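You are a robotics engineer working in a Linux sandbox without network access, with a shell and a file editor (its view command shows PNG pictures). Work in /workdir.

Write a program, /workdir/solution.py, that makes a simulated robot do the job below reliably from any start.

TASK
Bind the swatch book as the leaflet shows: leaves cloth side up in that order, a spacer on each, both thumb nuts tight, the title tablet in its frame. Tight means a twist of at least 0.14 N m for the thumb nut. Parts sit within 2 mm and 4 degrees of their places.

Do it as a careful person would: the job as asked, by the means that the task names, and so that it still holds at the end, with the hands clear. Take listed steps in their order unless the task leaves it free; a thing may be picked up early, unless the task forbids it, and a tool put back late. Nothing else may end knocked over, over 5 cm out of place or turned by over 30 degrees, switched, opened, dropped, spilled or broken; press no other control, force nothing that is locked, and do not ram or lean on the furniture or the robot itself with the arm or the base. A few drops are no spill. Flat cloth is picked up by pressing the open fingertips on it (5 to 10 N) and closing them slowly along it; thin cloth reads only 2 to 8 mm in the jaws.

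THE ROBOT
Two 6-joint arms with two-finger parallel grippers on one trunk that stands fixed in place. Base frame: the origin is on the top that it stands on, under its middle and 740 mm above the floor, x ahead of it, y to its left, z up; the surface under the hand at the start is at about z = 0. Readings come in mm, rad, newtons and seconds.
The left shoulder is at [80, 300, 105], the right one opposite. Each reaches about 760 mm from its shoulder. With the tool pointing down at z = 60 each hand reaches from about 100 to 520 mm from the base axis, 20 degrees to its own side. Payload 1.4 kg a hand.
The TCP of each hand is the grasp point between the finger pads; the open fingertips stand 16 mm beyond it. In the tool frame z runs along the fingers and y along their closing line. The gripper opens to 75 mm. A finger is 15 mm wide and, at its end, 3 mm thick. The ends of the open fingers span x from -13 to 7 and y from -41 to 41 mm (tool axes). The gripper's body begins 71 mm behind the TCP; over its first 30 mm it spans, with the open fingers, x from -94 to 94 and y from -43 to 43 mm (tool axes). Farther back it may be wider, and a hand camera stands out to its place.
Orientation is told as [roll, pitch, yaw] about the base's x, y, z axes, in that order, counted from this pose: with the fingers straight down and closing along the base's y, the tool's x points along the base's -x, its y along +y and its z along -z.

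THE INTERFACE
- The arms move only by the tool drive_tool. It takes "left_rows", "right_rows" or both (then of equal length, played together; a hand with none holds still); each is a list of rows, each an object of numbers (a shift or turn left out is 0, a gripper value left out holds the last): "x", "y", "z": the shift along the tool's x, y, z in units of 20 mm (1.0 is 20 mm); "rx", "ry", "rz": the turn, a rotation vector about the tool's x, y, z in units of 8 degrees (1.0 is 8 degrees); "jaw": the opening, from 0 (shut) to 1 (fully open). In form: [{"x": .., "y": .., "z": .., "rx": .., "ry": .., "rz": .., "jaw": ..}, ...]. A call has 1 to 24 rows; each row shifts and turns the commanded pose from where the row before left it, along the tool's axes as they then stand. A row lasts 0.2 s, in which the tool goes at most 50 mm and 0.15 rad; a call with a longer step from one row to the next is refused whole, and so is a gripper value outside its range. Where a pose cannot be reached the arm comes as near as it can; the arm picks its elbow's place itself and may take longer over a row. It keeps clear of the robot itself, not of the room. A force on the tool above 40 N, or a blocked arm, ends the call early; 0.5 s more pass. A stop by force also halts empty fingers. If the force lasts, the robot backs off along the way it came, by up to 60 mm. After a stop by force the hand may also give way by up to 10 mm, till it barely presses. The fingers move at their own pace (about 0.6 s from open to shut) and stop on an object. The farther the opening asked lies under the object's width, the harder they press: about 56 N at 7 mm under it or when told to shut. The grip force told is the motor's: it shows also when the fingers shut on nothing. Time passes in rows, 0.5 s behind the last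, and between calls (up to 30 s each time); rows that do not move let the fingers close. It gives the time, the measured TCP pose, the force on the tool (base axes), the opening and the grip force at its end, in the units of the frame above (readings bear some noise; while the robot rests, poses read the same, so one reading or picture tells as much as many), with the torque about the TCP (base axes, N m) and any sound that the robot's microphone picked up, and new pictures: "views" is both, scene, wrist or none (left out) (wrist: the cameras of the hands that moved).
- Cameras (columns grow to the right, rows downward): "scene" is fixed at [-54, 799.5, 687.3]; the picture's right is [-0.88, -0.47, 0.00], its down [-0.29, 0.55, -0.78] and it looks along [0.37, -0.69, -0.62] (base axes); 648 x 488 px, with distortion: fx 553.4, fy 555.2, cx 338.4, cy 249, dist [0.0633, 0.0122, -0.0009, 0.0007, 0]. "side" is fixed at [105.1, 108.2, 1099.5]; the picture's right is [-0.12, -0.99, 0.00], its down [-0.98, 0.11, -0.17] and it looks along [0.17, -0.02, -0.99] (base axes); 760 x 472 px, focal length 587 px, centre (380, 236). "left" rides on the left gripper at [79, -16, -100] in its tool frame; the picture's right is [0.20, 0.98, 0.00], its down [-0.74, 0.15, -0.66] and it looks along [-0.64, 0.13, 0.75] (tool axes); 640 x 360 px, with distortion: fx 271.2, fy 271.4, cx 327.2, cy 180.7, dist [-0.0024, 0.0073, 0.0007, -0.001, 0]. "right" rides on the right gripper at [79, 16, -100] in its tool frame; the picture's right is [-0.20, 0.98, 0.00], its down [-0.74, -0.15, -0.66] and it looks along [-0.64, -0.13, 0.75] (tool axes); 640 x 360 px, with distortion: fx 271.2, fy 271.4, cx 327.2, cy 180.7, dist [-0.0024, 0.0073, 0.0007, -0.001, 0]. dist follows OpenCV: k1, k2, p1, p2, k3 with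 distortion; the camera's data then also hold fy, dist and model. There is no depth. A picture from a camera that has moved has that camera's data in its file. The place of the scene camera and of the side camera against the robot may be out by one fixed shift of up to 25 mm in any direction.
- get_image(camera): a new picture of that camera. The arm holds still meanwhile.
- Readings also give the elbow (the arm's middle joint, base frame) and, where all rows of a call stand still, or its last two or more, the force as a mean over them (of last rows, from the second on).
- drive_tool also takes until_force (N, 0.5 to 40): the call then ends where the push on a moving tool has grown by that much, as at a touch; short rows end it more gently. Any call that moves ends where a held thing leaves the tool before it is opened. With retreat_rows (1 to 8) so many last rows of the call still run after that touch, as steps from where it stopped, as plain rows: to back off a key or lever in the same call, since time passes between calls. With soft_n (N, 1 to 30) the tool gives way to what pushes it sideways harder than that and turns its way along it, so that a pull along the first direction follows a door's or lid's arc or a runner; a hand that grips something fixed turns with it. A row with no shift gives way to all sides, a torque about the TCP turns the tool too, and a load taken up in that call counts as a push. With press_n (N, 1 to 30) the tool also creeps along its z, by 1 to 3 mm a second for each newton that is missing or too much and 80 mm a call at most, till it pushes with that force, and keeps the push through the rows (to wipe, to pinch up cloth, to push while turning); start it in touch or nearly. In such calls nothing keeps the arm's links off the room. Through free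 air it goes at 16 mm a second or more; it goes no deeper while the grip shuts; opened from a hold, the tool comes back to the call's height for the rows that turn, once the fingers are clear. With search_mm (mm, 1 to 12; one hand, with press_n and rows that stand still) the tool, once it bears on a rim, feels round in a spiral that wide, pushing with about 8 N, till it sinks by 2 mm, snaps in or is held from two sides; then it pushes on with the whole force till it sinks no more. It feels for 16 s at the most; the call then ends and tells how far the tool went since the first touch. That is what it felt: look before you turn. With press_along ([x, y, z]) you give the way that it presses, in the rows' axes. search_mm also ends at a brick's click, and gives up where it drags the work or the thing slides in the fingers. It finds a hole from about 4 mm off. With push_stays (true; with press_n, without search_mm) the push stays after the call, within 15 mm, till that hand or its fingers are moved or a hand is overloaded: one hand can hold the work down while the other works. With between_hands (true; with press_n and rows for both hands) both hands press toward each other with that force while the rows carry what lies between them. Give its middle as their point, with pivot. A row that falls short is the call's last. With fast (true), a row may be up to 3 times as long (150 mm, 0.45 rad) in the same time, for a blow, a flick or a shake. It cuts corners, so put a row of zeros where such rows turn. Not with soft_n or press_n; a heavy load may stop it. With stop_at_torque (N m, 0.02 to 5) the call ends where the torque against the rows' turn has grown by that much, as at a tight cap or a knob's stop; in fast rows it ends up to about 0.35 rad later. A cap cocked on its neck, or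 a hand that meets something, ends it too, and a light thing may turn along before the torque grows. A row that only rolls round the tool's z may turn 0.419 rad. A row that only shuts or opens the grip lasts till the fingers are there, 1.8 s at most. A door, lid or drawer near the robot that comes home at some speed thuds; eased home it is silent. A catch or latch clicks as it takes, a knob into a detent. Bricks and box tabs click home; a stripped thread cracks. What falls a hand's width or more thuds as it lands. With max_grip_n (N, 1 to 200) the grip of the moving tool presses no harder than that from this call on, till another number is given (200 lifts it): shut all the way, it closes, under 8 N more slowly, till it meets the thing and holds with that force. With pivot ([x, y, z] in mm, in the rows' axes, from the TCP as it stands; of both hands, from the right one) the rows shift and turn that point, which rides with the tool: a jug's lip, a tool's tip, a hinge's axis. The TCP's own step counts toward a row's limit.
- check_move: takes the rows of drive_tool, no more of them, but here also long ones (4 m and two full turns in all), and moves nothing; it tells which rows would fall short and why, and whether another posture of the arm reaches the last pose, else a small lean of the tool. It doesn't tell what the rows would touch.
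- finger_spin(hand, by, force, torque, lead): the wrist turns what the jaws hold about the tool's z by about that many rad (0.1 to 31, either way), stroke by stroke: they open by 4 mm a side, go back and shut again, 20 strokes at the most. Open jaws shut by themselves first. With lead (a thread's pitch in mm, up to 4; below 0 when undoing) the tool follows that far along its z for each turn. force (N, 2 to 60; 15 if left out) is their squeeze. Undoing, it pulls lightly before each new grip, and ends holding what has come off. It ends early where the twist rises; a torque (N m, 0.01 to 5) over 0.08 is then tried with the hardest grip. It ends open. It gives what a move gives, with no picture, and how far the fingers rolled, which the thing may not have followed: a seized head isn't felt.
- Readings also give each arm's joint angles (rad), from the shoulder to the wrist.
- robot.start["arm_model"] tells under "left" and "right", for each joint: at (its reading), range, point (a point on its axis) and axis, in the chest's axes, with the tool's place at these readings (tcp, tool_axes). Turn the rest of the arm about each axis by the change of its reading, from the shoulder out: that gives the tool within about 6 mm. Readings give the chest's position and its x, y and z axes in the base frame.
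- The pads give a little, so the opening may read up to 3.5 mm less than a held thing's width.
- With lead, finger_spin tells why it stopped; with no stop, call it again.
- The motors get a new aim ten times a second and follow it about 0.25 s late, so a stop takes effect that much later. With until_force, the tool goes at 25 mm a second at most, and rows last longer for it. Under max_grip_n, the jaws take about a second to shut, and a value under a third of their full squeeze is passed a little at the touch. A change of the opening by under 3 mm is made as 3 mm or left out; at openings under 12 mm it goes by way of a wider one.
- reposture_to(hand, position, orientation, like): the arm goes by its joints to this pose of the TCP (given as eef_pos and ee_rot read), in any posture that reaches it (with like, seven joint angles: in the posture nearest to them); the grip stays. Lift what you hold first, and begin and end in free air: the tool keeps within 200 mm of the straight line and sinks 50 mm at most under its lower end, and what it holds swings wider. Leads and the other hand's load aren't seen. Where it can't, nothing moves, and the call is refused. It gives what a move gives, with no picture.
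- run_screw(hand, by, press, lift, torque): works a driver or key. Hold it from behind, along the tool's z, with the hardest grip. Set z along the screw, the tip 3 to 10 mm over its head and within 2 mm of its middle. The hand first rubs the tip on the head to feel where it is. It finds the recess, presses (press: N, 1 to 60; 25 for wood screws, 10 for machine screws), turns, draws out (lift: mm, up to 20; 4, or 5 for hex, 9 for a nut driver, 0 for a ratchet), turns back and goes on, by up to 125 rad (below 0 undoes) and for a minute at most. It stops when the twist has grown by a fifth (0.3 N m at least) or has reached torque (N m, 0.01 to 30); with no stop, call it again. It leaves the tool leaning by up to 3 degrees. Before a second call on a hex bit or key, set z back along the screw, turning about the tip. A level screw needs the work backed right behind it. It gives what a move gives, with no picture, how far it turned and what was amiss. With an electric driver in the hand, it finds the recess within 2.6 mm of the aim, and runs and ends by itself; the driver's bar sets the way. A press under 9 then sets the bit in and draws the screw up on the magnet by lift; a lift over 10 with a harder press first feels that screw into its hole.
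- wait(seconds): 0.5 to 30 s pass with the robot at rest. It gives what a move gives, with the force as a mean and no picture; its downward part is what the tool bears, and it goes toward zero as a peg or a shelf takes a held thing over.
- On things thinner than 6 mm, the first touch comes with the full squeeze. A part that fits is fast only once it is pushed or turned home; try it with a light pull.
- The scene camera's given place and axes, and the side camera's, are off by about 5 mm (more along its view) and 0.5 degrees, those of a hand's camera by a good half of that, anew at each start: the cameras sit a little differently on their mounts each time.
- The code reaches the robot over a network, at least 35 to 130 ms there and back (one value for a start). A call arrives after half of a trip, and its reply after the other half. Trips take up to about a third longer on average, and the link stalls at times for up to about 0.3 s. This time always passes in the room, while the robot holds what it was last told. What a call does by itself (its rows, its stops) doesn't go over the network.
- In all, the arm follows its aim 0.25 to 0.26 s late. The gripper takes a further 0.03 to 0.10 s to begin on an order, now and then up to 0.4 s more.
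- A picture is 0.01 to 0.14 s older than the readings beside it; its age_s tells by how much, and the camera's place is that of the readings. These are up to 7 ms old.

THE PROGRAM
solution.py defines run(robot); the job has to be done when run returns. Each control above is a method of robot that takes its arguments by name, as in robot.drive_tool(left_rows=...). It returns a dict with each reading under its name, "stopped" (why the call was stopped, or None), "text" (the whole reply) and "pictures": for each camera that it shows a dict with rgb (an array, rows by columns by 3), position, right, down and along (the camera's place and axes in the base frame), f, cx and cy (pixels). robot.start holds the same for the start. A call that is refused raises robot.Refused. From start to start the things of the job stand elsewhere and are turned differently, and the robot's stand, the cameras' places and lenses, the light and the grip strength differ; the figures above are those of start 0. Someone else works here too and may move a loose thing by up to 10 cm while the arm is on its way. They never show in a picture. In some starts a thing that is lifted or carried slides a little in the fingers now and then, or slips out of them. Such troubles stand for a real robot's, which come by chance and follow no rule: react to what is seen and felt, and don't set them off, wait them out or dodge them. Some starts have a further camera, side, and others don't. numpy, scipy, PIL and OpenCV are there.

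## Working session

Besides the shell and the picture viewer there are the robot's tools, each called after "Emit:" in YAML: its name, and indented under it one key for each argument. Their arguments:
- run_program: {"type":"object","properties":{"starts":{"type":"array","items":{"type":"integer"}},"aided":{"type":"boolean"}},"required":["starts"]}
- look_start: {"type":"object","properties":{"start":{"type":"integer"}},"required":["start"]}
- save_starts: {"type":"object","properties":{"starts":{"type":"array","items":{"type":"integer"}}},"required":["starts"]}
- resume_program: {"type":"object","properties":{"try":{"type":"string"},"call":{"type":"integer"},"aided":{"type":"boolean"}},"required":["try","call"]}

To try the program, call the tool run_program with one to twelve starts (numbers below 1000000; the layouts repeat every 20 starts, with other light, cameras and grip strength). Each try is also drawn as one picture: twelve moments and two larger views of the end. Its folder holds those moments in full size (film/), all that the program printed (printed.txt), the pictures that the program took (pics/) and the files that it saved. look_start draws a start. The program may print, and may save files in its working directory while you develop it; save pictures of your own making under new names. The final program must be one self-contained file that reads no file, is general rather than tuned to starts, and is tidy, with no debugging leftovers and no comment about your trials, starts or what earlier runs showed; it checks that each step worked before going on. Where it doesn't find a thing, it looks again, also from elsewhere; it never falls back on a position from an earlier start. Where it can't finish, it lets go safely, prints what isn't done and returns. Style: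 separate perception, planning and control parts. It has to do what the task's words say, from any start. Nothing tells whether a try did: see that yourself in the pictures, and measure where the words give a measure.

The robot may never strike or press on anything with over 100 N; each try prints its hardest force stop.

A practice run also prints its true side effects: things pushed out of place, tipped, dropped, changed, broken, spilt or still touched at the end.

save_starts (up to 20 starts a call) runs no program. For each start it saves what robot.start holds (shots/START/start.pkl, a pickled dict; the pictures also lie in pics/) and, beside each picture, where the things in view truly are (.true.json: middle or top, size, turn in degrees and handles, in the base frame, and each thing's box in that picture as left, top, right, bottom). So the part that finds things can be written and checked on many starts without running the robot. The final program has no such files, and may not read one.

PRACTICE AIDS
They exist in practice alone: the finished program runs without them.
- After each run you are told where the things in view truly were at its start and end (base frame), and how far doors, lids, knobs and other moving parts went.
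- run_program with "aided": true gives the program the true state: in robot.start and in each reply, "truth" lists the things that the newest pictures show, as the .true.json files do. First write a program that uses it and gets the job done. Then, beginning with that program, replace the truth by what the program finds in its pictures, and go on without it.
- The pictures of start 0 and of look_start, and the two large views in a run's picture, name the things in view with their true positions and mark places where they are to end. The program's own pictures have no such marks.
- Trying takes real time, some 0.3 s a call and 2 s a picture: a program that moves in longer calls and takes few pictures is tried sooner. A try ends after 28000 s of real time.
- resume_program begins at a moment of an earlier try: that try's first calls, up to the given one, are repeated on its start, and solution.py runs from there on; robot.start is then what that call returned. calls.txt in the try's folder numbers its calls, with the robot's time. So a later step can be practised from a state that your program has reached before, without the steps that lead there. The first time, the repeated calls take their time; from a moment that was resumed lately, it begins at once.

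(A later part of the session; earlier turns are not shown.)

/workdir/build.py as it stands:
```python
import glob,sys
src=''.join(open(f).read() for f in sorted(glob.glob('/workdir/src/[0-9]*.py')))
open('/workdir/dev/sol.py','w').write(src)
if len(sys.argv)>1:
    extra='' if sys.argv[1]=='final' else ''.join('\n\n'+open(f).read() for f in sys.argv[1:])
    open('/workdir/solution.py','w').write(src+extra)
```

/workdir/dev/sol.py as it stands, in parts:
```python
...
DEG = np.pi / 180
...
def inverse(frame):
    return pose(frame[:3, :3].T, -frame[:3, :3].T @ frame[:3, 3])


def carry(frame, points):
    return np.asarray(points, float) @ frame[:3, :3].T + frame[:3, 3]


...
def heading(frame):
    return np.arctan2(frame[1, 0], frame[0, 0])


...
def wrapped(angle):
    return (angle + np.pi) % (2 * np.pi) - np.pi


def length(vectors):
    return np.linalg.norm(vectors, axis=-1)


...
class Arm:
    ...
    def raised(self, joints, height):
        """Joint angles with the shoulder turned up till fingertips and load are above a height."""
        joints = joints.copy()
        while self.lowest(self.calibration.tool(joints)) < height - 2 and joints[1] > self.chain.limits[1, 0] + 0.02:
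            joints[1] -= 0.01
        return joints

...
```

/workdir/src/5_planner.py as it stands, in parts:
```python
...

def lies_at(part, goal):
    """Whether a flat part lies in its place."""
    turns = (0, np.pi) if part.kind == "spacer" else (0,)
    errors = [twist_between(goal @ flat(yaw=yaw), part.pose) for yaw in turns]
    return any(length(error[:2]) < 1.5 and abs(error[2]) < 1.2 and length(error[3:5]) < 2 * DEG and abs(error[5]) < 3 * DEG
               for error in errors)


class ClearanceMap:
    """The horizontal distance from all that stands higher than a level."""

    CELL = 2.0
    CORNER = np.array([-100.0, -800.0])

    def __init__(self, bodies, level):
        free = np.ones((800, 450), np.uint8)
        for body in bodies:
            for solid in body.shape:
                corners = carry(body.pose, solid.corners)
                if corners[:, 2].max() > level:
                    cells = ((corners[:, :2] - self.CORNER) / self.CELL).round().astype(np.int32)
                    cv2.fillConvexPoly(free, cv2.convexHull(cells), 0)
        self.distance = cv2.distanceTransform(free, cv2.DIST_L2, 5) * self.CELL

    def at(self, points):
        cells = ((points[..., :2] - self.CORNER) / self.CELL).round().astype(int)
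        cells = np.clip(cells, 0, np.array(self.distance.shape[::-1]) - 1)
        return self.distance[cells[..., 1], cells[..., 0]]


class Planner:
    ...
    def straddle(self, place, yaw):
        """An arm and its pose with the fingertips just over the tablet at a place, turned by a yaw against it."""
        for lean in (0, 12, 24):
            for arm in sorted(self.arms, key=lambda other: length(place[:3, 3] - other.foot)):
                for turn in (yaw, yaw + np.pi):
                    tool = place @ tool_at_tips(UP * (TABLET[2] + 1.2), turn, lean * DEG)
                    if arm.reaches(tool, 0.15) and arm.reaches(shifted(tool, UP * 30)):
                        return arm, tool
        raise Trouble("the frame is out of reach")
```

Emit:
resume_program:
  try: "022_start5"
  call: 819
  aided: true

```text
start 5: the program ran to its end; ended at 1466 s after 123 calls; force stops 0; side effects: none; picture: runs/026_start5/film.png
truly, at the start (base frame, mm): red swatch leaf middle [410.0, -215.0, 17.0], turned 0.0 degrees; card spacer middle [255.0, 470.0, 16.0], turned -90.0 degrees; yellow swatch leaf middle [410.0, 305.0, 17.0], turned 0.0 degrees; card spacer middle [255.0, 360.0, 16.0], turned -90.0 degrees; green swatch leaf middle [410.0, -305.0, 17.0], turned 0.0 degrees; card spacer middle [255.0, 250.0, 16.0], turned -90.0 degrees; blue swatch leaf middle [410.0, 485.0, 17.0], turned 0.0 degrees; card spacer middle [255.0, -180.0, 16.0], turned -90.0 degrees; purple swatch leaf middle [410.0, 395.0, 17.0], turned 0.0 degrees; card spacer middle [255.0, -290.0, 16.0], turned -90.0 degrees; front cover middle [412.0, -125.0, 18.0], turned 0.0 degrees; title tablet middle [455.0, 170.0, 17.0], turned -90.0 degrees; thumb nut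 middle [297.0, -57.0, 13.0], turned 152.0 degrees; thumb nut middle [210.0, 134.0, 13.0], turned 125.0 degrees; binding board middle [370.0, 90.0, 7.0], turned -90.0 degrees; back cover middle [330.0, 88.0, 28.0], turned -90.0 degrees
truly, at the end (base frame, mm): red swatch leaf middle [331.0, 91.0, 13.0], turned -89.0 degrees; card spacer middle [330.0, 147.0, 25.0], turned 90.0 degrees; yellow swatch leaf middle [330.0, 90.0, 18.0], turned -89.0 degrees; card spacer middle [329.0, 147.0, 19.0], turned 91.0 degrees; green swatch leaf middle [330.0, 90.0, 24.0], turned -89.0 degrees; card spacer middle [330.0, 148.0, 14.0], turned 91.0 degrees; blue swatch leaf middle [330.0, 90.0, 29.0], turned -90.0 degrees; card spacer middle [329.0, 147.0, 30.0], turned -90.0 degrees; purple swatch leaf middle [329.0, 90.0, 35.0], turned -90.0 degrees; card spacer middle [329.0, 147.0, 36.0], turned 90.0 degrees; front cover middle [329.0, 88.0, 41.0], turned -90.0 degrees; title tablet middle [330.0, 46.0, 44.0], turned -90.0 degrees; thumb nut middle [330.0, 124.0, 49.0], turned 22.0 degrees; thumb nut middle [329.0, 172.0, 49.0], turned -52.0 degrees; back cover middle [330.0, 89.0, 28.0], turned -90.0 degrees; binding board middle [370.0, 90.0, 7.0], turned -90.0 degrees
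END 942 t 1465.7 cpu 33
```

```bash
cd /workdir; cut -c1-200 runs/026_start5/log.txt | grep -v "^  look"
```

```text
819 == pick left tablet t 1276.3 [460.  164.5  14.    0.    0.  -91.8] tool [460.  164.5  31.  180.    0.   88.2]
      measure tablet 0.95 [460.1 165.5  14.    0.    0.  -91.6] d [ 0.1  1.  -0.   0.  -0.   0.1] ERR [ 0.2  0.6 -0.5] yaw -90.0/-90.0 tilt 0.0/0
      measure tablet 1.00 [460.  165.3  14.    0.    0.  -91.6] d [-0.  -0.3 -0.  -0.  -0.   0.1] ERR [ 0.2  0.3 -0.5] yaw -89.9/-90.0 tilt 0.0/0
      jaws 830 21.1 34.4
      load 1.00 [459.9 165.2  30.3  -0.3   0.1 -91.5] dgrip [-0.5  0.  -0.1 -0.2 -0.1  0. ]  ERR [ 0.   0.3 -0.2] yaw -89.8/-90.0 tilt 0.3/0
      load 1.00 [333.2  46.5  68.6   0.4   0.2 -91.4] dgrip [ 0.  -0.   0.1 -0.2  0.2  0.1]  ERR [ 0.8 -0.1  0.1] yaw -89.7/-90.0 tilt 0.4/0
      load 1.00 [331.3  45.1  46.6  -0.2  -0.1 -91.3] dgrip [-0.   0.1 -0.2 -0.1 -0.1 -0.1]  ERR [1.  0.6 0.1] yaw -89.7/-90.0 tilt 0.2/1
      measure front cover 0.84 [333.6 145.5  37.2   0.    0.1 -91.6] d [-0.3 -0.3 -0.   0.1 -0.  -0.1] ERR [ 0.4 -0.1 -0.2] yaw -89.9/-90.0 tilt 0.1/0
      home_in 844 tries 5 [ 0.43 -0.26 -1.04  0.06  0.07 -0.18]
      measure tablet 0.82 [333.9  44.1  43.1  10.   -0.9 -91.8] d [ 3.1 -0.7  1.8 -1.2 -9.9 -0.1] ERR [ 0.1 -0.3  0.6] yaw -90.1/-90.0 tilt 10.0/10
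      SEATED 853 False [ 3.07 -0.66  1.8  -1.2  -9.93 -0.14] [([329.0, 88.0, 41.0], -90.0, 0), ([332.0, 46.0, 45.0], -90.0, 10)]
853 == nudge (1.5707963267948966, 64)
      home_in 865 tries 4 [-0.08 -0.17 -0.58 -0.13  0.19 -0.11]
      jaws 866 63.0 22.2
      measure tablet 0.87 [333.8  44.6  43.    9.3  -0.7 -91.8] d [ 3.  -0.2  1.7 -1.  -9.3 -0.2] ERR [0.1 0.2 0.5] yaw -90.2/-90.0 tilt 9.3/10
      SEATED 874 False [ 3.   -0.2   1.68 -1.   -9.26 -0.2 ] [([329.0, 88.0, 41.0], -90.0, 0), ([332.0, 46.0, 45.0], -90.0, 10)]
874 == nudge (0, 22)
      home_in 887 tries 5 [ 0.37 -0.89 -0.58  0.09  0.05 -0.03]
      jaws 888 21.4 7.4
      measure tablet 0.97 [331.3  44.4  41.2   2.2  -0.5 -91.8] d [ 0.5 -0.4 -0.1 -0.6 -2.1 -0.2] ERR [ 0.9 -0.1 -0.3] yaw -90.2/-90.0 tilt 2.2/0
      SEATED 897 False [ 0.5  -0.41 -0.1  -0.62 -2.13 -0.22] [([329.0, 88.0, 41.0], -90.0, 0), ([329.0, 46.0, 44.0], -90.0, 0)]
897 == nudge (1.5707963267948966, 64)
      home_in 910 tries 6 [ 0.38  0.05 -0.36  0.05 -0.14 -0.15]
      jaws 911 63.7 6.3
      measure tablet 0.96 [331.3  44.8  41.1   1.9  -0.9 -91.8] d [ 0.5  0.  -0.2 -1.  -1.8 -0.2] ERR [ 0.9  0.3 -0.4] yaw -90.1/-90.0 tilt 2.1/0
      SEATED 919 False [ 0.47  0.   -0.2  -0.99 -1.84 -0.2 ] [([329.0, 88.0, 41.0], -90.0, 0), ([329.0, 46.0, 44.0], -90.0, 0)]
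919 == nudge (0, 22)
      home_in 931 tries 4 [ 0.36 -0.16 -0.27  0.12  0.1  -0.  ]
      jaws 932 21.4 10.2
      measure tablet 0.83 [331.4  44.6  40.6   1.3  -1.  -91.8] d [ 0.6 -0.2 -0.8 -1.1 -1.2 -0.2] ERR [-0.   0.1 -0.9] yaw -90.2/-90.0 tilt 1.6/0
      SEATED 941 True [ 0.56 -0.19 -0.76 -1.05 -1.23 -0.23] [([329.0, 88.0, 41.0], -90.0, 0), ([330.0, 46.0, 44.0], -90.0, 0)]
RESULT 2 (1.6, 1.6, 0) [([330.0, 46.0, 44.0], -90.0, 0)]
END 942 t 1465.7 cpu 33
```

```bash
cd /workdir && python - <<'EOF'
p='src/5_planner.py';s=open(p).read()
a=s.index("def lies_at(");b=s.index("class ClearanceMap")
s=s[:a]+'''def lies_at(part, goal):
    """Whether a flat part lies in its place, with no corner raised."""
    place, symmetry = inverse(goal) @ part.pose, 2 if part.kind in ("spacer", "tablet") else 1
    rise = (carry(place, part.skeleton) - part.skeleton)[:, 2].max()
    return length(place[:2, 3]) < 1.5 and abs(wrapped(symmetry * heading(place))) < symmetry * 3 * DEG and abs(rise) < 2


'''+s[b:]
s=s.replace("TABLET[2] + 1.2)","TABLET[2] + 1.5)")
open(p,'w').write(s)
EOF
python build.py && cd dev && cat u4.py && time OMP_NUM_THREADS=1 timeout 560 python u4.py 2>&1 | tail -120
```

```text
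from util import *
import json,glob
exec(open('/workdir/dev/stub.py').read())
def layout(i):
    th={}
    for f in glob.glob(f'/workdir/shots/{i}/pics/*.true.json'):
        for t in json.load(open(f))['things']: th[(t['name'],tuple(t['centre']))]=t
    return [k[1][1] for k in th if k[0]=='binding board'][0],[k[1] for k in th if k[0]=='thumb nut']
def desc(place,grip):
    T=place@inverse(grip);loc=inverse(grip)
    return 'st%d yaw%d lean%d'%(loc[0,3],np.arctan2(-T[0,1],T[1,1])/DEG,np.arcsin(-T[2,0])/DEG)
def job(i):
    class R: start=pickle.load(open(f'/workdir/shots/{i}/start.pkl','rb'))
    by,nuts=layout(i);sc=Scene();fill_scene(sc,by,nuts);P=Planner(sc,[Arm(R,'left'),Arm(R,'right')]);out=['%d %s %s'%(i,by,nuts)]
    out.append('views %s %s leaflet %d'%([len(P.table_views(a,FIRST_VIEWS)) for a in P.arms],[len(P.table_views(a,FURTHER_VIEWS)) for a in P.arms],len(P.leaflet_views())))
    order=['red leaf','spacer','yellow leaf','spacer','green leaf','spacer','blue leaf','spacer','purple leaf','spacer','front cover','nut','nut','tablet'];h=4.5
    for name in order:
        p=min([p for p in sc.parts if p.name==name and not p.fitted],key=lambda p:length(p.centre-P.arms[0].foot))
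        goal=shifted(sc.back_cover.pose,UP*h)
        if p.kind=='tablet': goal=goal@flat(100,0,0)
        s_='   %s [%d views]'%(name,len(P.views_of(p.centre,90)))
        for k in range(4):
            t=time.time()
            try: a,g,s=P.next_carry(p,goal)
            except Trouble as e: s_+=' NONE '+str(e);break
            t=time.time()-t
            if V or t>2 or k>1: s_+=' | %s %s %s t%.1f'%(a.side,desc(p.pose,g),'' if s is None else ('->',s[:2,3].round().tolist(),round(heading(s)/DEG)),t)
            else: s_+=' '+a.side[0]
            if s is None: break
            p.pose=s
        p.pose=goal;p.fitted=True;h+=p.thickness
        out.append(s_)
    return ('\n' if V else ';').join(out)
V=os.environ.get('V')
if __name__=='__main__':
    from multiprocessing import Pool
    for r in Pool(2).imap(job,[int(x) for x in sys.argv[1:]] or range(20)): print(r.replace('   ','').replace(' [3 views]',''))
0 90.0 [(472.0, 90.0, 13.0), (391.0, 118.0, 13.0)];views [4, 4] [6, 6] leaflet 6;red leaf | right st120 yaw0 lean0 ('->', [236.0, 58.0], -70) t9.8 l;spacer l;yellow leaf l;spacer l;green leaf | right st120 yaw0 lean0 ('->', [236.0, 58.0], -70) t11.8 l;spacer l;blue leaf l;spacer l;purple leaf l;spacer r l;front cover l;nut l;nut l;tablet l
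1 -10.0 [(405.0, 113.0, 13.0), (220.0, -100.0, 13.0)];views [4, 4] [6, 6] leaflet 6;red leaf | right st60 yaw0 lean0 ('->', [407.0, -16.0], -80) t17.3 l;spacer l;yellow leaf l;spacer l;green leaf | right st60 yaw0 lean0 ('->', [407.0, -16.0], -80) t19.0 l;spacer l;blue leaf l;spacer r l;purple leaf l;spacer r l;front cover | right st90 yaw0 lean0 ('->', [417.0, -25.0], -90) t24.1 l;nut l;nut l;tablet l
2 90.0 [(272.0, 45.0, 13.0), (239.0, -64.0, 13.0)];views [4, 4] [6, 6] leaflet 6;red leaf | right st90 yaw0 lean0 ('->', [413.0, 72.0], -80) t6.7 l;spacer l;yellow leaf l;spacer l;green leaf | right st90 yaw0 lean0 ('->', [413.0, 72.0], -80) t8.1 l;spacer l;blue leaf l;spacer l;purple leaf l;spacer | right st0 yaw90 lean0 ('->', [225.0, 88.0], -160) t3.3 l;front cover l;nut l;nut l;tablet l
3 40.0 [(467.0, 192.0, 13.0), (562.0, -287.0, 7.0)];views [4, 4] [6, 6] leaflet 6;red leaf | right st120 yaw0 lean0 ('->', [239.0, -2.0], -80) t8.5 l;spacer l;yellow leaf l;spacer l;green leaf | right st120 yaw0 lean0 ('->', [239.0, -2.0], -80) t7.8 l;spacer l;blue leaf l;spacer r l;purple leaf l;spacer r l;front cover | right st60 yaw0 lean0 ('->', [226.0, -19.0], -60) t7.5 l;nut l;nut r l;tablet l
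4 40.0 [(381.0, -97.0, 13.0), (258.0, 68.0, 13.0)];views [4, 4] [6, 6] leaflet 6;red leaf | right st120 yaw0 lean0 ('->', [239.0, -2.0], -80) t10.5 l;spacer l;yellow leaf l;spacer l;green leaf | right st120 yaw0 lean0 ('->', [239.0, -2.0], -80) t11.5 l;spacer l;blue leaf l;spacer r l;purple leaf l;spacer | right st0 yaw90 lean0 ('->', [225.0, 2.0], -150) t2.4 l;front cover | right st60 yaw0 lean0 ('->', [226.0, -19.0], -60) t10.2 l;nut l;nut r l;tablet l
5 90.0 [(297.0, -57.0, 13.0), (210.0, 134.0, 13.0)];views [4, 4] [6, 6] leaflet 6;red leaf | right st90 yaw0 lean0 ('->', [413.0, 72.0], -80) t6.1 l;spacer l;yellow leaf l;spacer l;green leaf | right st90 yaw0 lean0 ('->', [413.0, 72.0], -80) t6.4 l;spacer l;blue leaf l;spacer l;purple leaf l;spacer r l;front cover l;nut l;nut l;tablet l
6 40.0 [(239.0, 44.0, 13.0), (442.0, 58.0, 13.0)];views [4, 4] [6, 6] leaflet 6;red leaf | right st30 yaw0 lean0 ('->', [218.0, -14.0], -50) t32.2 l;spacer l;yellow leaf l;spacer l;green leaf | right st30 yaw0 lean0 ('->', [218.0, -14.0], -50) t37.1 l;spacer l;blue leaf l;spacer r l;purple leaf l;spacer r l;front cover | right st60 yaw0 lean0 ('->', [184.0, -118.0], 0) t10.5 l;nut l;nut l;tablet l
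7 40.0 [(432.0, -48.0, 13.0), (227.0, 63.0, 13.0)];views [4, 4] [6, 6] leaflet 6;red leaf | right st120 yaw0 lean0 ('->', [239.0, -2.0], -80) t4.6 l;spacer l;yellow leaf l;spacer l;green leaf | right st120 yaw0 lean0 ('->', [239.0, -2.0], -80) t5.1 l;spacer l;blue leaf l;spacer | right st0 yaw90 lean0 ('->', [225.0, 2.0], -150) t2.7 l;purple leaf l;spacer | right st0 yaw90 lean0 ('->', [225.0, 2.0], -150) t2.5 l;front cover | right st60 yaw0 lean0 ('->', [226.0, -19.0], -60) t11.5 l;nut l;nut r l;tablet l
8 90.0 [(250.0, 169.0, 13.0), (225.0, 81.0, 13.0)];views [4, 4] [6, 6] leaflet 6;red leaf | right st90 yaw0 lean0 ('->', [413.0, 72.0], -80) t9.3 l;spacer l;yellow leaf l;spacer l;green leaf | right st90 yaw0 lean0 ('->', [413.0, 72.0], -80) t8.4 l;spacer l;blue leaf l;spacer l;purple leaf l;spacer r l;front cover l;nut l;nut l;tablet l
9 40.0 [(399.0, 41.0, 13.0), (408.0, -35.0, 13.0)];views [4, 4] [6, 6] leaflet 6;red leaf | right st120 yaw0 lean0 ('->', [239.0, -2.0], -80) t12.8 l;spacer l;yellow leaf l;spacer l;green leaf | right st120 yaw0 lean0 ('->', [239.0, -2.0], -80) t10.6 l;spacer l;blue leaf l;spacer r l;purple leaf l;spacer r l;front cover | right st60 yaw0 lean0 ('->', [226.0, -19.0], -60) t6.7 l;nut l;nut r l;tablet l
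10 40.0 [(197.0, -131.0, 8.0), (360.0, 198.0, 13.0)];views [4, 4] [6, 6] leaflet 6;red leaf | right st120 yaw0 lean0 ('->', [239.0, -2.0], -80) t9.4 l;spacer l;yellow leaf l;spacer l;green leaf | right st120 yaw0 lean0 ('->', [239.0, -2.0], -80) t7.5 l;spacer l;blue leaf l;spacer r l;purple leaf l;spacer r l;front cover | right st60 yaw0 lean0 ('->', [226.0, -19.0], -60) t12.9 l;nut l;nut r l;tablet l
11 -10.0 [(361.0, -141.0, 13.0), (433.0, -1.0, 13.0)];views [4, 4] [6, 6] leaflet 6;red leaf | right st90 yaw0 lean0 ('->', [239.0, -40.0], -80) t11.5 l;spacer l;yellow leaf l;spacer l;green leaf | right st90 yaw0 lean0 ('->', [239.0, -40.0], -80) t9.2 l;spacer l;blue leaf l;spacer r l;purple leaf l;spacer r l;front cover | right st90 yaw0 lean0 ('->', [239.0, -50.0], -80) t13.0 l;nut l l;nut r l;tablet l
12 40.0 [(193.0, 126.0, 11.0), (435.0, -17.0, 13.0)];views [4, 4] [6, 6] leaflet 6;red leaf | right st120 yaw0 lean0 ('->', [239.0, -2.0], -80) t6.5 l;spacer l;yellow leaf l;spacer l;green leaf | right st120 yaw0 lean0 ('->', [239.0, -2.0], -80) t8.1 l;spacer l;blue leaf l;spacer r l;purple leaf l;spacer r l;front cover | right st60 yaw0 lean0 ('->', [226.0, -19.0], -60) t7.9 l;nut l;nut r l;tablet l
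13 40.0 [(325.0, -86.0, 13.0), (398.0, 198.0, 13.0)];views [4, 4] [6, 6] leaflet 6;red leaf | right st120 yaw0 lean0 ('->', [239.0, -2.0], -80) t7.3 l;spacer l;yellow leaf l;spacer l;green leaf | right st120 yaw0 lean0 ('->', [239.0, -2.0], -80) t7.3 l;spacer l;blue leaf l;spacer r l;purple leaf l;spacer r l;front cover | right st60 yaw0 lean0 ('->', [413.0, 24.0], -80) t11.7 l;nut l;nut r l;tablet l
14 -10.0 [(317.0, 135.0, 13.0), (505.0, 96.0, 13.0)];views [4, 4] [6, 6] leaflet 6;red leaf | right st90 yaw0 lean0 ('->', [239.0, -40.0], -80) t12.3 l;spacer l;yellow leaf l;spacer l;green leaf | right st90 yaw0 lean0 ('->', [239.0, -40.0], -80) t10.2 l;spacer l;blue leaf l;spacer r l;purple leaf l;spacer r l;front cover | right st90 yaw0 lean0 ('->', [239.0, -50.0], -80) t16.0 l;nut l;nut | left st0 yaw0 lean20 ('->', [225.0, 6.0], -90) t2.4 l;tablet l
15 90.0 [(385.0, 17.0, 13.0), (395.0, 171.0, 13.0)];views [4, 4] [6, 6] leaflet 6;red leaf | right st90 yaw0 lean0 ('->', [431.0, 72.0], -80) t8.6 l;spacer l;yellow leaf l;spacer l;green leaf | right st90 yaw0 lean0 ('->', [431.0, 72.0], -80) t8.5 l;spacer l;blue leaf l;spacer l;purple leaf l;spacer r l;front cover l;nut l;nut l;tablet l
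16 40.0 [(499.0, -69.0, 13.0), (392.0, 25.0, 13.0)];views [4, 4] [6, 6] leaflet 6;red leaf | right st120 yaw0 lean0 ('->', [239.0, -2.0], -80) t8.9 l;spacer l;yellow leaf l;spacer l;green leaf | right st120 yaw0 lean0 ('->', [239.0, -2.0], -80) t11.0 l;spacer l;blue leaf l;spacer r l;purple leaf l;spacer r l;front cover | right st60 yaw0 lean0 ('->', [226.0, -19.0], -60) t8.3 l;nut l;nut r l;tablet l
17 40.0 [(272.0, 125.0, 13.0), (226.0, -124.0, 13.0)];views [4, 4] [6, 6] leaflet 6;red leaf | right st60 yaw0 lean0 ('->', [407.0, 34.0], -80) t11.4 l;spacer l;yellow leaf l;spacer l;green leaf | right st60 yaw0 lean0 ('->', [407.0, 34.0], -80) t8.9 l;spacer l;blue leaf l;spacer r l;purple leaf l;spacer r l;front cover | right st60 yaw0 lean0 ('->', [413.0, 24.0], -80) t8.6 l;nut l;nut l;tablet l
18 40.0 [(453.0, -114.0, 13.0), (480.0, -38.0, 13.0)];views [4, 4] [6, 6] leaflet 6;red leaf | right st120 yaw0 lean0 ('->', [239.0, -2.0], -80) t3.5 l;spacer l;yellow leaf l;spacer l;green leaf | right st120 yaw0 lean0 ('->', [239.0, -2.0], -80) t3.6 l;spacer l;blue leaf l;spacer r l;purple leaf l;spacer r l;front cover | right st60 yaw0 lean0 ('->', [226.0, -19.0], -60) t5.6 l;nut r l;nut r l;tablet l
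19 -10.0 [(483.0, -85.0, 13.0), (388.0, 2.0, 13.0)];views [4, 4] [6, 6] leaflet 6;red leaf | right st90 yaw0 lean0 ('->', [239.0, -40.0], -80) t8.6 l;spacer l;yellow leaf l;spacer l;green leaf | right st90 yaw0 lean0 ('->', [239.0, -40.0], -80) t8.8 l;spacer l;blue leaf l;spacer r l;purple leaf l;spacer r l;front cover | right st90 yaw0 lean0 ('->', [239.0, -50.0], -80) t18.6 l;nut l;nut r l;tablet l
real	5m56.686s
user	11m18.549s
sys	0m0.340s
```

```bash
cd /workdir && cat src/3b_finder.py
```

```text
# ======================================================================================================
# Perception: finding things, and reading the leaflet
# ======================================================================================================

ROUGH = ((4.0, 4.0, 0.05), (0.05, 0.05, 3.5))
NUT_STANCES = np.array([0, 52, 90, 180]) * DEG  # the tilts at which a nut comes to rest
LEAFLET_LEAN = 30 * DEG
LEAFLET_CLOTHS = ((88, 219), (-45, 220), (-178, 221), (88, 133), (-45, 133))  # of each leaf that a panel adds


def tone(rgb):
    return np.log(np.add(rgb, 8.0)) @ OPPONENT.T


def likeness(tones, colour):
    """How well tones fit a colour, from 0 to 1. Brightness and saturation may differ more than hue."""
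    hue = (tone(colour) - tone(COLOURS["paper"]))[1:]
    along = unit(hue + 1e-6)
    error = tones - tone(colour)
    parts = (error[..., 0] / 0.45, error[..., 1:] @ along / (0.07 + 0.25 * length(hue)),
             error[..., 1:] @ (-along[1], along[0]) / (0.06 + 0.08 * length(hue)))
    return np.exp(-0.5 * sum(part ** 2 for part in parts))


def template(body):
    """Points on a body's outline seen from above, and points inside it by colour, all counted from its middle."""
    corners = (body.skeleton - body.middle)[:, :2]
    hull = corners[ConvexHull(corners).vertices]
    hull = np.vstack([hull, hull[:1]])
    way = np.r_[0, np.cumsum(length(np.diff(hull, axis=0)))]
    outline = np.transpose([np.interp(np.linspace(0, way[-1], 28, endpoint=False), way, axis) for axis in hull.T])
    inside = np.vstack([outline * (0.9, 0.7), outline * (0.8, 0.2)])
    colours = cast_rays([body.at(np.eye(4))], body.middle + UP * 5000, np.c_[inside, np.zeros(56)] + body.middle)[1]
    kinds, index, counts = np.unique(colours, axis=0, return_inverse=True, return_counts=True)
    return outline, [(tuple(kinds[k]), inside[index.ravel() == k]) for k in np.flatnonzero(counts >= 6)]


def slid(part, place, eye, level):
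    """A part's place moved along the line of sight to a level."""
    sight = carry(place, part.middle) - eye
    return shifted(place, sight * (level - place[2, 3]) / sight[2])


class PlanView:
    """A picture redrawn as seen from above, with its colours balanced on the board."""

    CELL, CELLS, LEVEL = 2.5, 340, 13.0

    def __init__(self, picture, over_board):
        steps = (np.arange(self.CELLS) - self.CELLS / 2) * self.CELL
        self.points = np.stack(np.meshgrid(steps + picture.eye[0], steps + picture.eye[1], self.LEVEL, indexing="ij"),
                               axis=-1)[:, :, 0]
        pixels = picture.project(self.points)
        self.shown = picture.shows(pixels) & (length(self.points - picture.eye) < 500)
        self.tones = tone(picture.colours(pixels))
        board = self.shown & (over_board(self.points) if over_board else True)
        for _ in range(8):
            weights = likeness(self.tones[board], COLOURS["board"])
            self.tones -= weights @ (self.tones[board] - tone(COLOURS["board"])) / (weights.sum() + 20)
        self.best_likeness = np.max([likeness(self.tones, colour) for colour in COLOURS.values()], axis=0) + 0.02
        slopes = np.gradient(cv2.GaussianBlur(self.tones * (1, 1.5, 1.5), (0, 0), 0.8), axis=(0, 1))
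        self.edges = cv2.dilate(np.clip(length(np.dstack(slopes)) / 0.07 - 0.4, 0, 1), np.ones((3, 3)))

    def mean(self, values, cells, offsets):
        """The mean of a map over points around each of some cells; 0 where too few of them show."""
        rows, columns = np.moveaxis(np.clip(cells[:, None] + (offsets / self.CELL).round().astype(int),
                                            0, self.CELLS - 1), -1, 0)
        shown = self.shown[rows, columns]
        return (values[rows, columns] * shown).sum(axis=1) / np.maximum(shown.sum(axis=1), 0.7 * len(offsets))

    def candidates(self, body, count=5):
        """Scores, middles and yaws of places where a body may lie."""
        outline, areas = template(body)
        maps = [likeness(self.tones, colour) ** 2 / self.best_likeness * self.shown for colour, _ in areas]
        reach = np.ones((int(body.size / 2 / self.CELL) | 1,) * 2)
        cells = np.argwhere(self.shown & np.all([cv2.dilate(values, reach) > 0.4 for values in maps], axis=0))
        cells = cells[cells.sum(axis=1) % 2 == 0]
        yaws = np.arange(0, 360 if len(areas) > 1 else 180 if body.size > 30 else 1, 6) * DEG
        scores = np.zeros((len(yaws), len(cells)))
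        for score, yaw in zip(scores, yaws):
            turned, alive = turn(UP * yaw)[:2, :2].T, np.arange(len(cells))
            score[:] = 1
            for values, (_, inside) in zip(maps, areas):
                score[alive] *= self.mean(values, cells[alive], inside @ turned) ** (1 / len(areas))
                alive = np.flatnonzero(score > 0.2)
            score[score <= 0.2] = 0
            score[alive] *= self.mean(self.edges, cells[alive], outline @ turned) ** 2
            if len(areas) == 1 and body.name != "spacer":  # a spacer has the table's colour
                score[alive] *= (1 - self.mean(maps[0], cells[alive], (outline + 9 * unit(outline)) @ turned)) ** 2
        found, best = [], scores.max(axis=0)
        while len(found) < count and len(best) and best.max() > 0.2:
            k = best.argmax()
            found.append((best[k], self.points[tuple(cells[k])], yaws[scores[:, k].argmax()]))
            best[length(cells - cells[k]) * self.CELL < min(body.size * 0.8, 35)] = 0
        return found


class Finder:
    """Finds the board, the parts and the leaflet in pictures and enters them in the scene."""

    def __init__(self, scene):
        self.scene = scene

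    def find_book(self, arm):
        """Ties an arm to the scene if the back cover shows in its place on the board. The first arm anchors it."""
        picture, _ = self.scene.glance(arm)
        cover, fits = Body("back cover", back_cover_shape(), np.eye(4)), []
        for _, middle, yaw in PlanView(picture, None).candidates(cover, 2):
            orbit = np.eye(6)  # the camera is mostly off by a turn about what it shows
            orbit[:3, 3:] = np.cross(picture.eye - middle, np.eye(3))
            covariance = orbit @ spread(np.eye(4), (6, 6, 10), (3, 3, 3)) @ orbit.T
            for book in (flat(*middle[:2], 0, yaw + half) @ flat(-cover.middle[0]) for half in (0, np.pi)):
                bodies = [Body("board", board_shape(), book), cover.at(shifted(book, UP * BOARD_TOP))]
                fits.append(Fit([copy.copy(picture)], covariance, bodies))
                for scale in (1.0, 0.5, 0.2):
                    fits[-1].search_camera(bodies, scale)
                fits[-1].refine()
        fit = max(fits, key=lambda trial: min(trial.support.values()), default=None)
        if fit is None or min(fit.support.values()) < 0.65:
            return False
        book, seen = fit.bodies[0].pose, fit.picture.pose
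        if not self.scene.board:
            self.scene.anchor(flat(*picture.eye[:2], 0, twist_between(seen, picture.pose)[5]) @ flat(*-seen[:2, 3]) @ book)
        arm.calibration.learn(arm.joints, arm.mount, self.scene.board.pose @ inverse(book) @ seen, 4 * fit.covariance)
        self.fits=fits
        return True

    def find_parts(self, pictures):
        """Enters the missing parts that show in two or more pictures; nuts, and parts that lie on others, only from
        close ones. Gives the points where such pictures are lacking, the likeliest first."""
        missing, hints = [part for part in self.scene.parts if not part.found], []
        for picture in pictures if missing else ():
            picture.plan = picture.plan or PlanView(picture, self.scene.over_board)
        for name in dict.fromkeys(part.name for part in missing):
            alike = [part for part in missing if part.name == name]
            candidates = [(score, self.covers(picture, middle), picture, middle, yaw) for picture in pictures
                          for score, middle, yaw in picture.plan.candidates(alike[0])]
            candidates.sort(key=lambda candidate: 0.4 * candidate[1] - candidate[0])
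            for score, overlaps, picture, middle, yaw in candidates[:len(pictures) * len(alike) + 4]:
                if not alike or self.is_known(picture, alike[0], middle) or self.is_printed(picture, middle):
                    continue
                support, place = self.first_fit(picture, alike[0], middle, yaw)
                trial = alike[0].at(place)
                views = [view for view in pictures if view.shows_well(trial, CLOSE if overlaps or name == "nut" else FAR)]
                if support > 0.3 and len(views) < 2:
                    hints.append((score * support * (0.5 if overlaps else 1), name, trial.centre))
                elif support > 0.3:
                    place = self.locate(views, trial, 0.65 if overlaps else 0.55)
                    if place is not None:
                        self.scene.enter(alike.pop(0), place)
        lacking = {part.name for part in missing if not part.found}
        return [hint for hint in sorted(hints, key=lambda hint: -hint[0]) if hint[1] in lacking]

    def covers(self, picture, point):
        """Whether a known thing, the board aside, shows at a point."""
        return bool(np.isfinite(cast_rays(self.scene.bodies[1:], picture.eye, point[None])[0][0]))

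    def is_printed(self, picture, point):
        """Whether a point lies behind the leaflet, which shows pictures of the parts."""
        return cast_rays([self.scene.leaflet], picture.eye, point[None])[0][0] < 1.03

    def find_again(self, pictures, part):
        """Enters a part that has gone if it lies where it was, or right under there."""
        fallen = flat(*part.position[:2], self.scene.level_under(part, part.pose), heading(part.pose))
        for guess in (part.pose, fallen) if pictures and part.kind != "nut" else ():
            support, place = self.scene.try_pose(pictures, part, guess, NEAR)
            if support > 0.75:
                return self.scene.enter(part, place)

    def is_known(self, picture, part, point):
        """Whether a point lies in line with a found part of the same name."""
        sight = unit(point - picture.eye)
        return any(length(np.cross(other.centre - picture.eye, sight)) < 0.6 * part.width
                   for other in self.scene.parts if other.found and other.name == part.name)

    def first_fit(self, picture, part, point, yaw):
        """Fits a part where the line of sight to a point meets what is known."""
        way = min(cast_rays(self.scene.bodies, picture.eye, point[None])[0][0], picture.eye[2] / (picture.eye - point)[2])
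        level = (picture.eye + way * (point - picture.eye))[2]
        guess = flat(*point, yaw) @ flat(*-part.middle * (1, 1, 1.5))
        guess = slid(part, guess, picture.eye, level + (4 if level < RISER_TOP and part.kind != "nut" else 0))
        return self.scene.try_pose([picture], part, guess, ROUGH)

    def locate(self, views, part, needed):
        """The pose of a part if it shows near its guessed one in most views, or None."""
        sightings = [(view, *self.scene.try_pose([view], part, part.pose, ROUGH)) for view in views]
        sightings = sorted(sightings, key=lambda sighting: -sighting[1])[:max(2, len(views) * 3 // 4)]
        self.note = [round(s[1], 2) for s in sightings], len(views)
        if sightings[-1][1] < 0.3:
            return None
        views, supports, places = zip(*sightings)
        if part.kind == "nut":
            support, place = self.fit_stance(views, part, places)
        else:
            scatter, place = self.fit_level(views, part, places)
            support = np.mean(supports) * (scatter < 2.5)
            if support < 0.8 and all(view.shows_well(part, CLOSE) for view in views):
                askew = self.scene.try_pose(views, part, place, ASKEW)
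                support, place = askew if askew[0] > support + 0.12 else (support, place)
        self.note += (round(support, 2), round(tilt(place) / DEG))
        sunken = min(body.distance(part.at(place).points()).min() for body in self.scene.bodies)
        return place if support > needed and sunken > -2.5 else None

    def fit_level(self, views, part, places):
        """Lays a flat part on the level on which the views agree best; gives their scatter and its pose."""
        levels = {self.scene.level_under(part, part.pose), self.scene.floor(part.centre)}
        trials = []
        for level in levels | ({RISER_TOP} if self.scene.over_board(part.centre) else set()):
            laid = np.array([slid(part, place, view.eye, level) for view, place in zip(views, places)])
            middle = np.median(laid[:, :3, 3], axis=0)
            scatter = np.median(length(laid[:, :3, 3] - middle)) - 0.4 * (level == RISER_TOP)
            trials.append((scatter, flat(*middle, heading(laid.mean(axis=0)))))
        return min(trials, key=lambda trial: trial[0])

    def fit_stance(self, views, nut, places):
        """Stands a nut in the way that fits its silhouettes best; gives how well, and its pose."""
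        level, trials = self.scene.level_under(nut, nut.pose), []
        silhouettes = [self.scene.silhouette(view, nut.at(place)) for view, place in zip(views, places)]
        for angle in NUT_STANCES:
            for yaw in np.arange(0, 360, 10 if 0 < angle < np.pi else 360) * DEG:
                turned = flat(yaw=yaw) @ pose(turn((0, angle, 0)))
                head = carry(turned, UP * NUT_HEAD)
                height = level + head[2] - carry(turned, nut.skeleton)[:, 2].min()
                feet = [slid(nut, place, view.eye, height - NUT_HEAD)[:3, 3] for view, place in zip(views, places)]
                trial = nut.at(shifted(turned, np.mean(feet, axis=0) + UP * NUT_HEAD - head))
                score = np.mean([silhouette.overlap(trial) for silhouette in silhouettes]) + 0.025 * (angle == 0)
                if angle == np.pi:
                    score += 0.4 * (np.mean([silhouette.is_dark_at(trial.position) for silhouette in silhouettes]) - 0.5)
                trials.append((score, trial))
        return self.scene.trace(views, max(trials, key=lambda trial: trial[0])[1], LEVEL_AXES)

    def read_leaflet(self, picture):
        """The cloths in the leaflet's order, or None. The leaflet leans along one of the board's long sides."""
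        book = self.scene.board.pose
        side = np.sign(book[:3, 1] @ picture.pose[:3, 2])
        foot = book @ flat(np.mean(BOARD_X), BOARD_Y[int(side > 0)], BOARD_TOP, side * np.pi / 2)
        places = np.array([foot @ flat(back, 0, 0, yaw * DEG) @ pose(turn((0, LEAFLET_LEAN, 0))) @ flat(0, aside, up)
                           for back in range(-5, 50, 9) for yaw in (-4, 0, 4)
                           for aside in range(-120, 121, 4) for up in (-6, -3, 0, 3, 6)])
        samples = np.array([[(0, y + dy, z + dz) for dy, dz in ((-9, -2), (0, -2.5), (0, 2.5), (9, 2), (0, 20))]
                            for y, z in LEAFLET_CLOTHS]).reshape(-1, 3)
        pixels = picture.project(samples @ places[:, :3, :3].transpose(0, 2, 1) + places[:, None, :3, 3])
        tones = tone(picture.colours(pixels)).reshape(len(places), 5, 5, 3)
        hues = (tones[:, :, :4] - tones[:, :, 4:])[..., 1:]
        cloths = np.array([tone(COLOURS[cloth]) - tone(COLOURS["paper"]) for cloth in CLOTHS])[:, 1:]
        errors = length(hues[:, :, :, None] - 1.2 * cloths) / length(cloths)
        fits = np.exp(-2 * errors ** 2).mean(axis=2) * picture.shows(pixels).reshape(-1, 5, 5).all(axis=2)[..., None]
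        orders = np.array(list(itertools.permutations(range(5))))
        scores = fits[:, np.arange(5), orders].min(axis=2)
        place, order = np.unravel_index(scores.argmax(), scores.shape)
        self.leaflet_score = scores.max(), np.sort(scores.max(axis=0))[-2]
        if scores.max() < 0.35:
            return None
        self.scene.leaflet = Body("leaflet", leaflet_shape(), places[place])
        self.scene.fixtures.append(self.scene.leaflet)
        return [CLOTHS[k] for k in orders[order]]
```

```bash
cd /workdir && python build.py dev/logproxy.py
```

```text
(no output)
```

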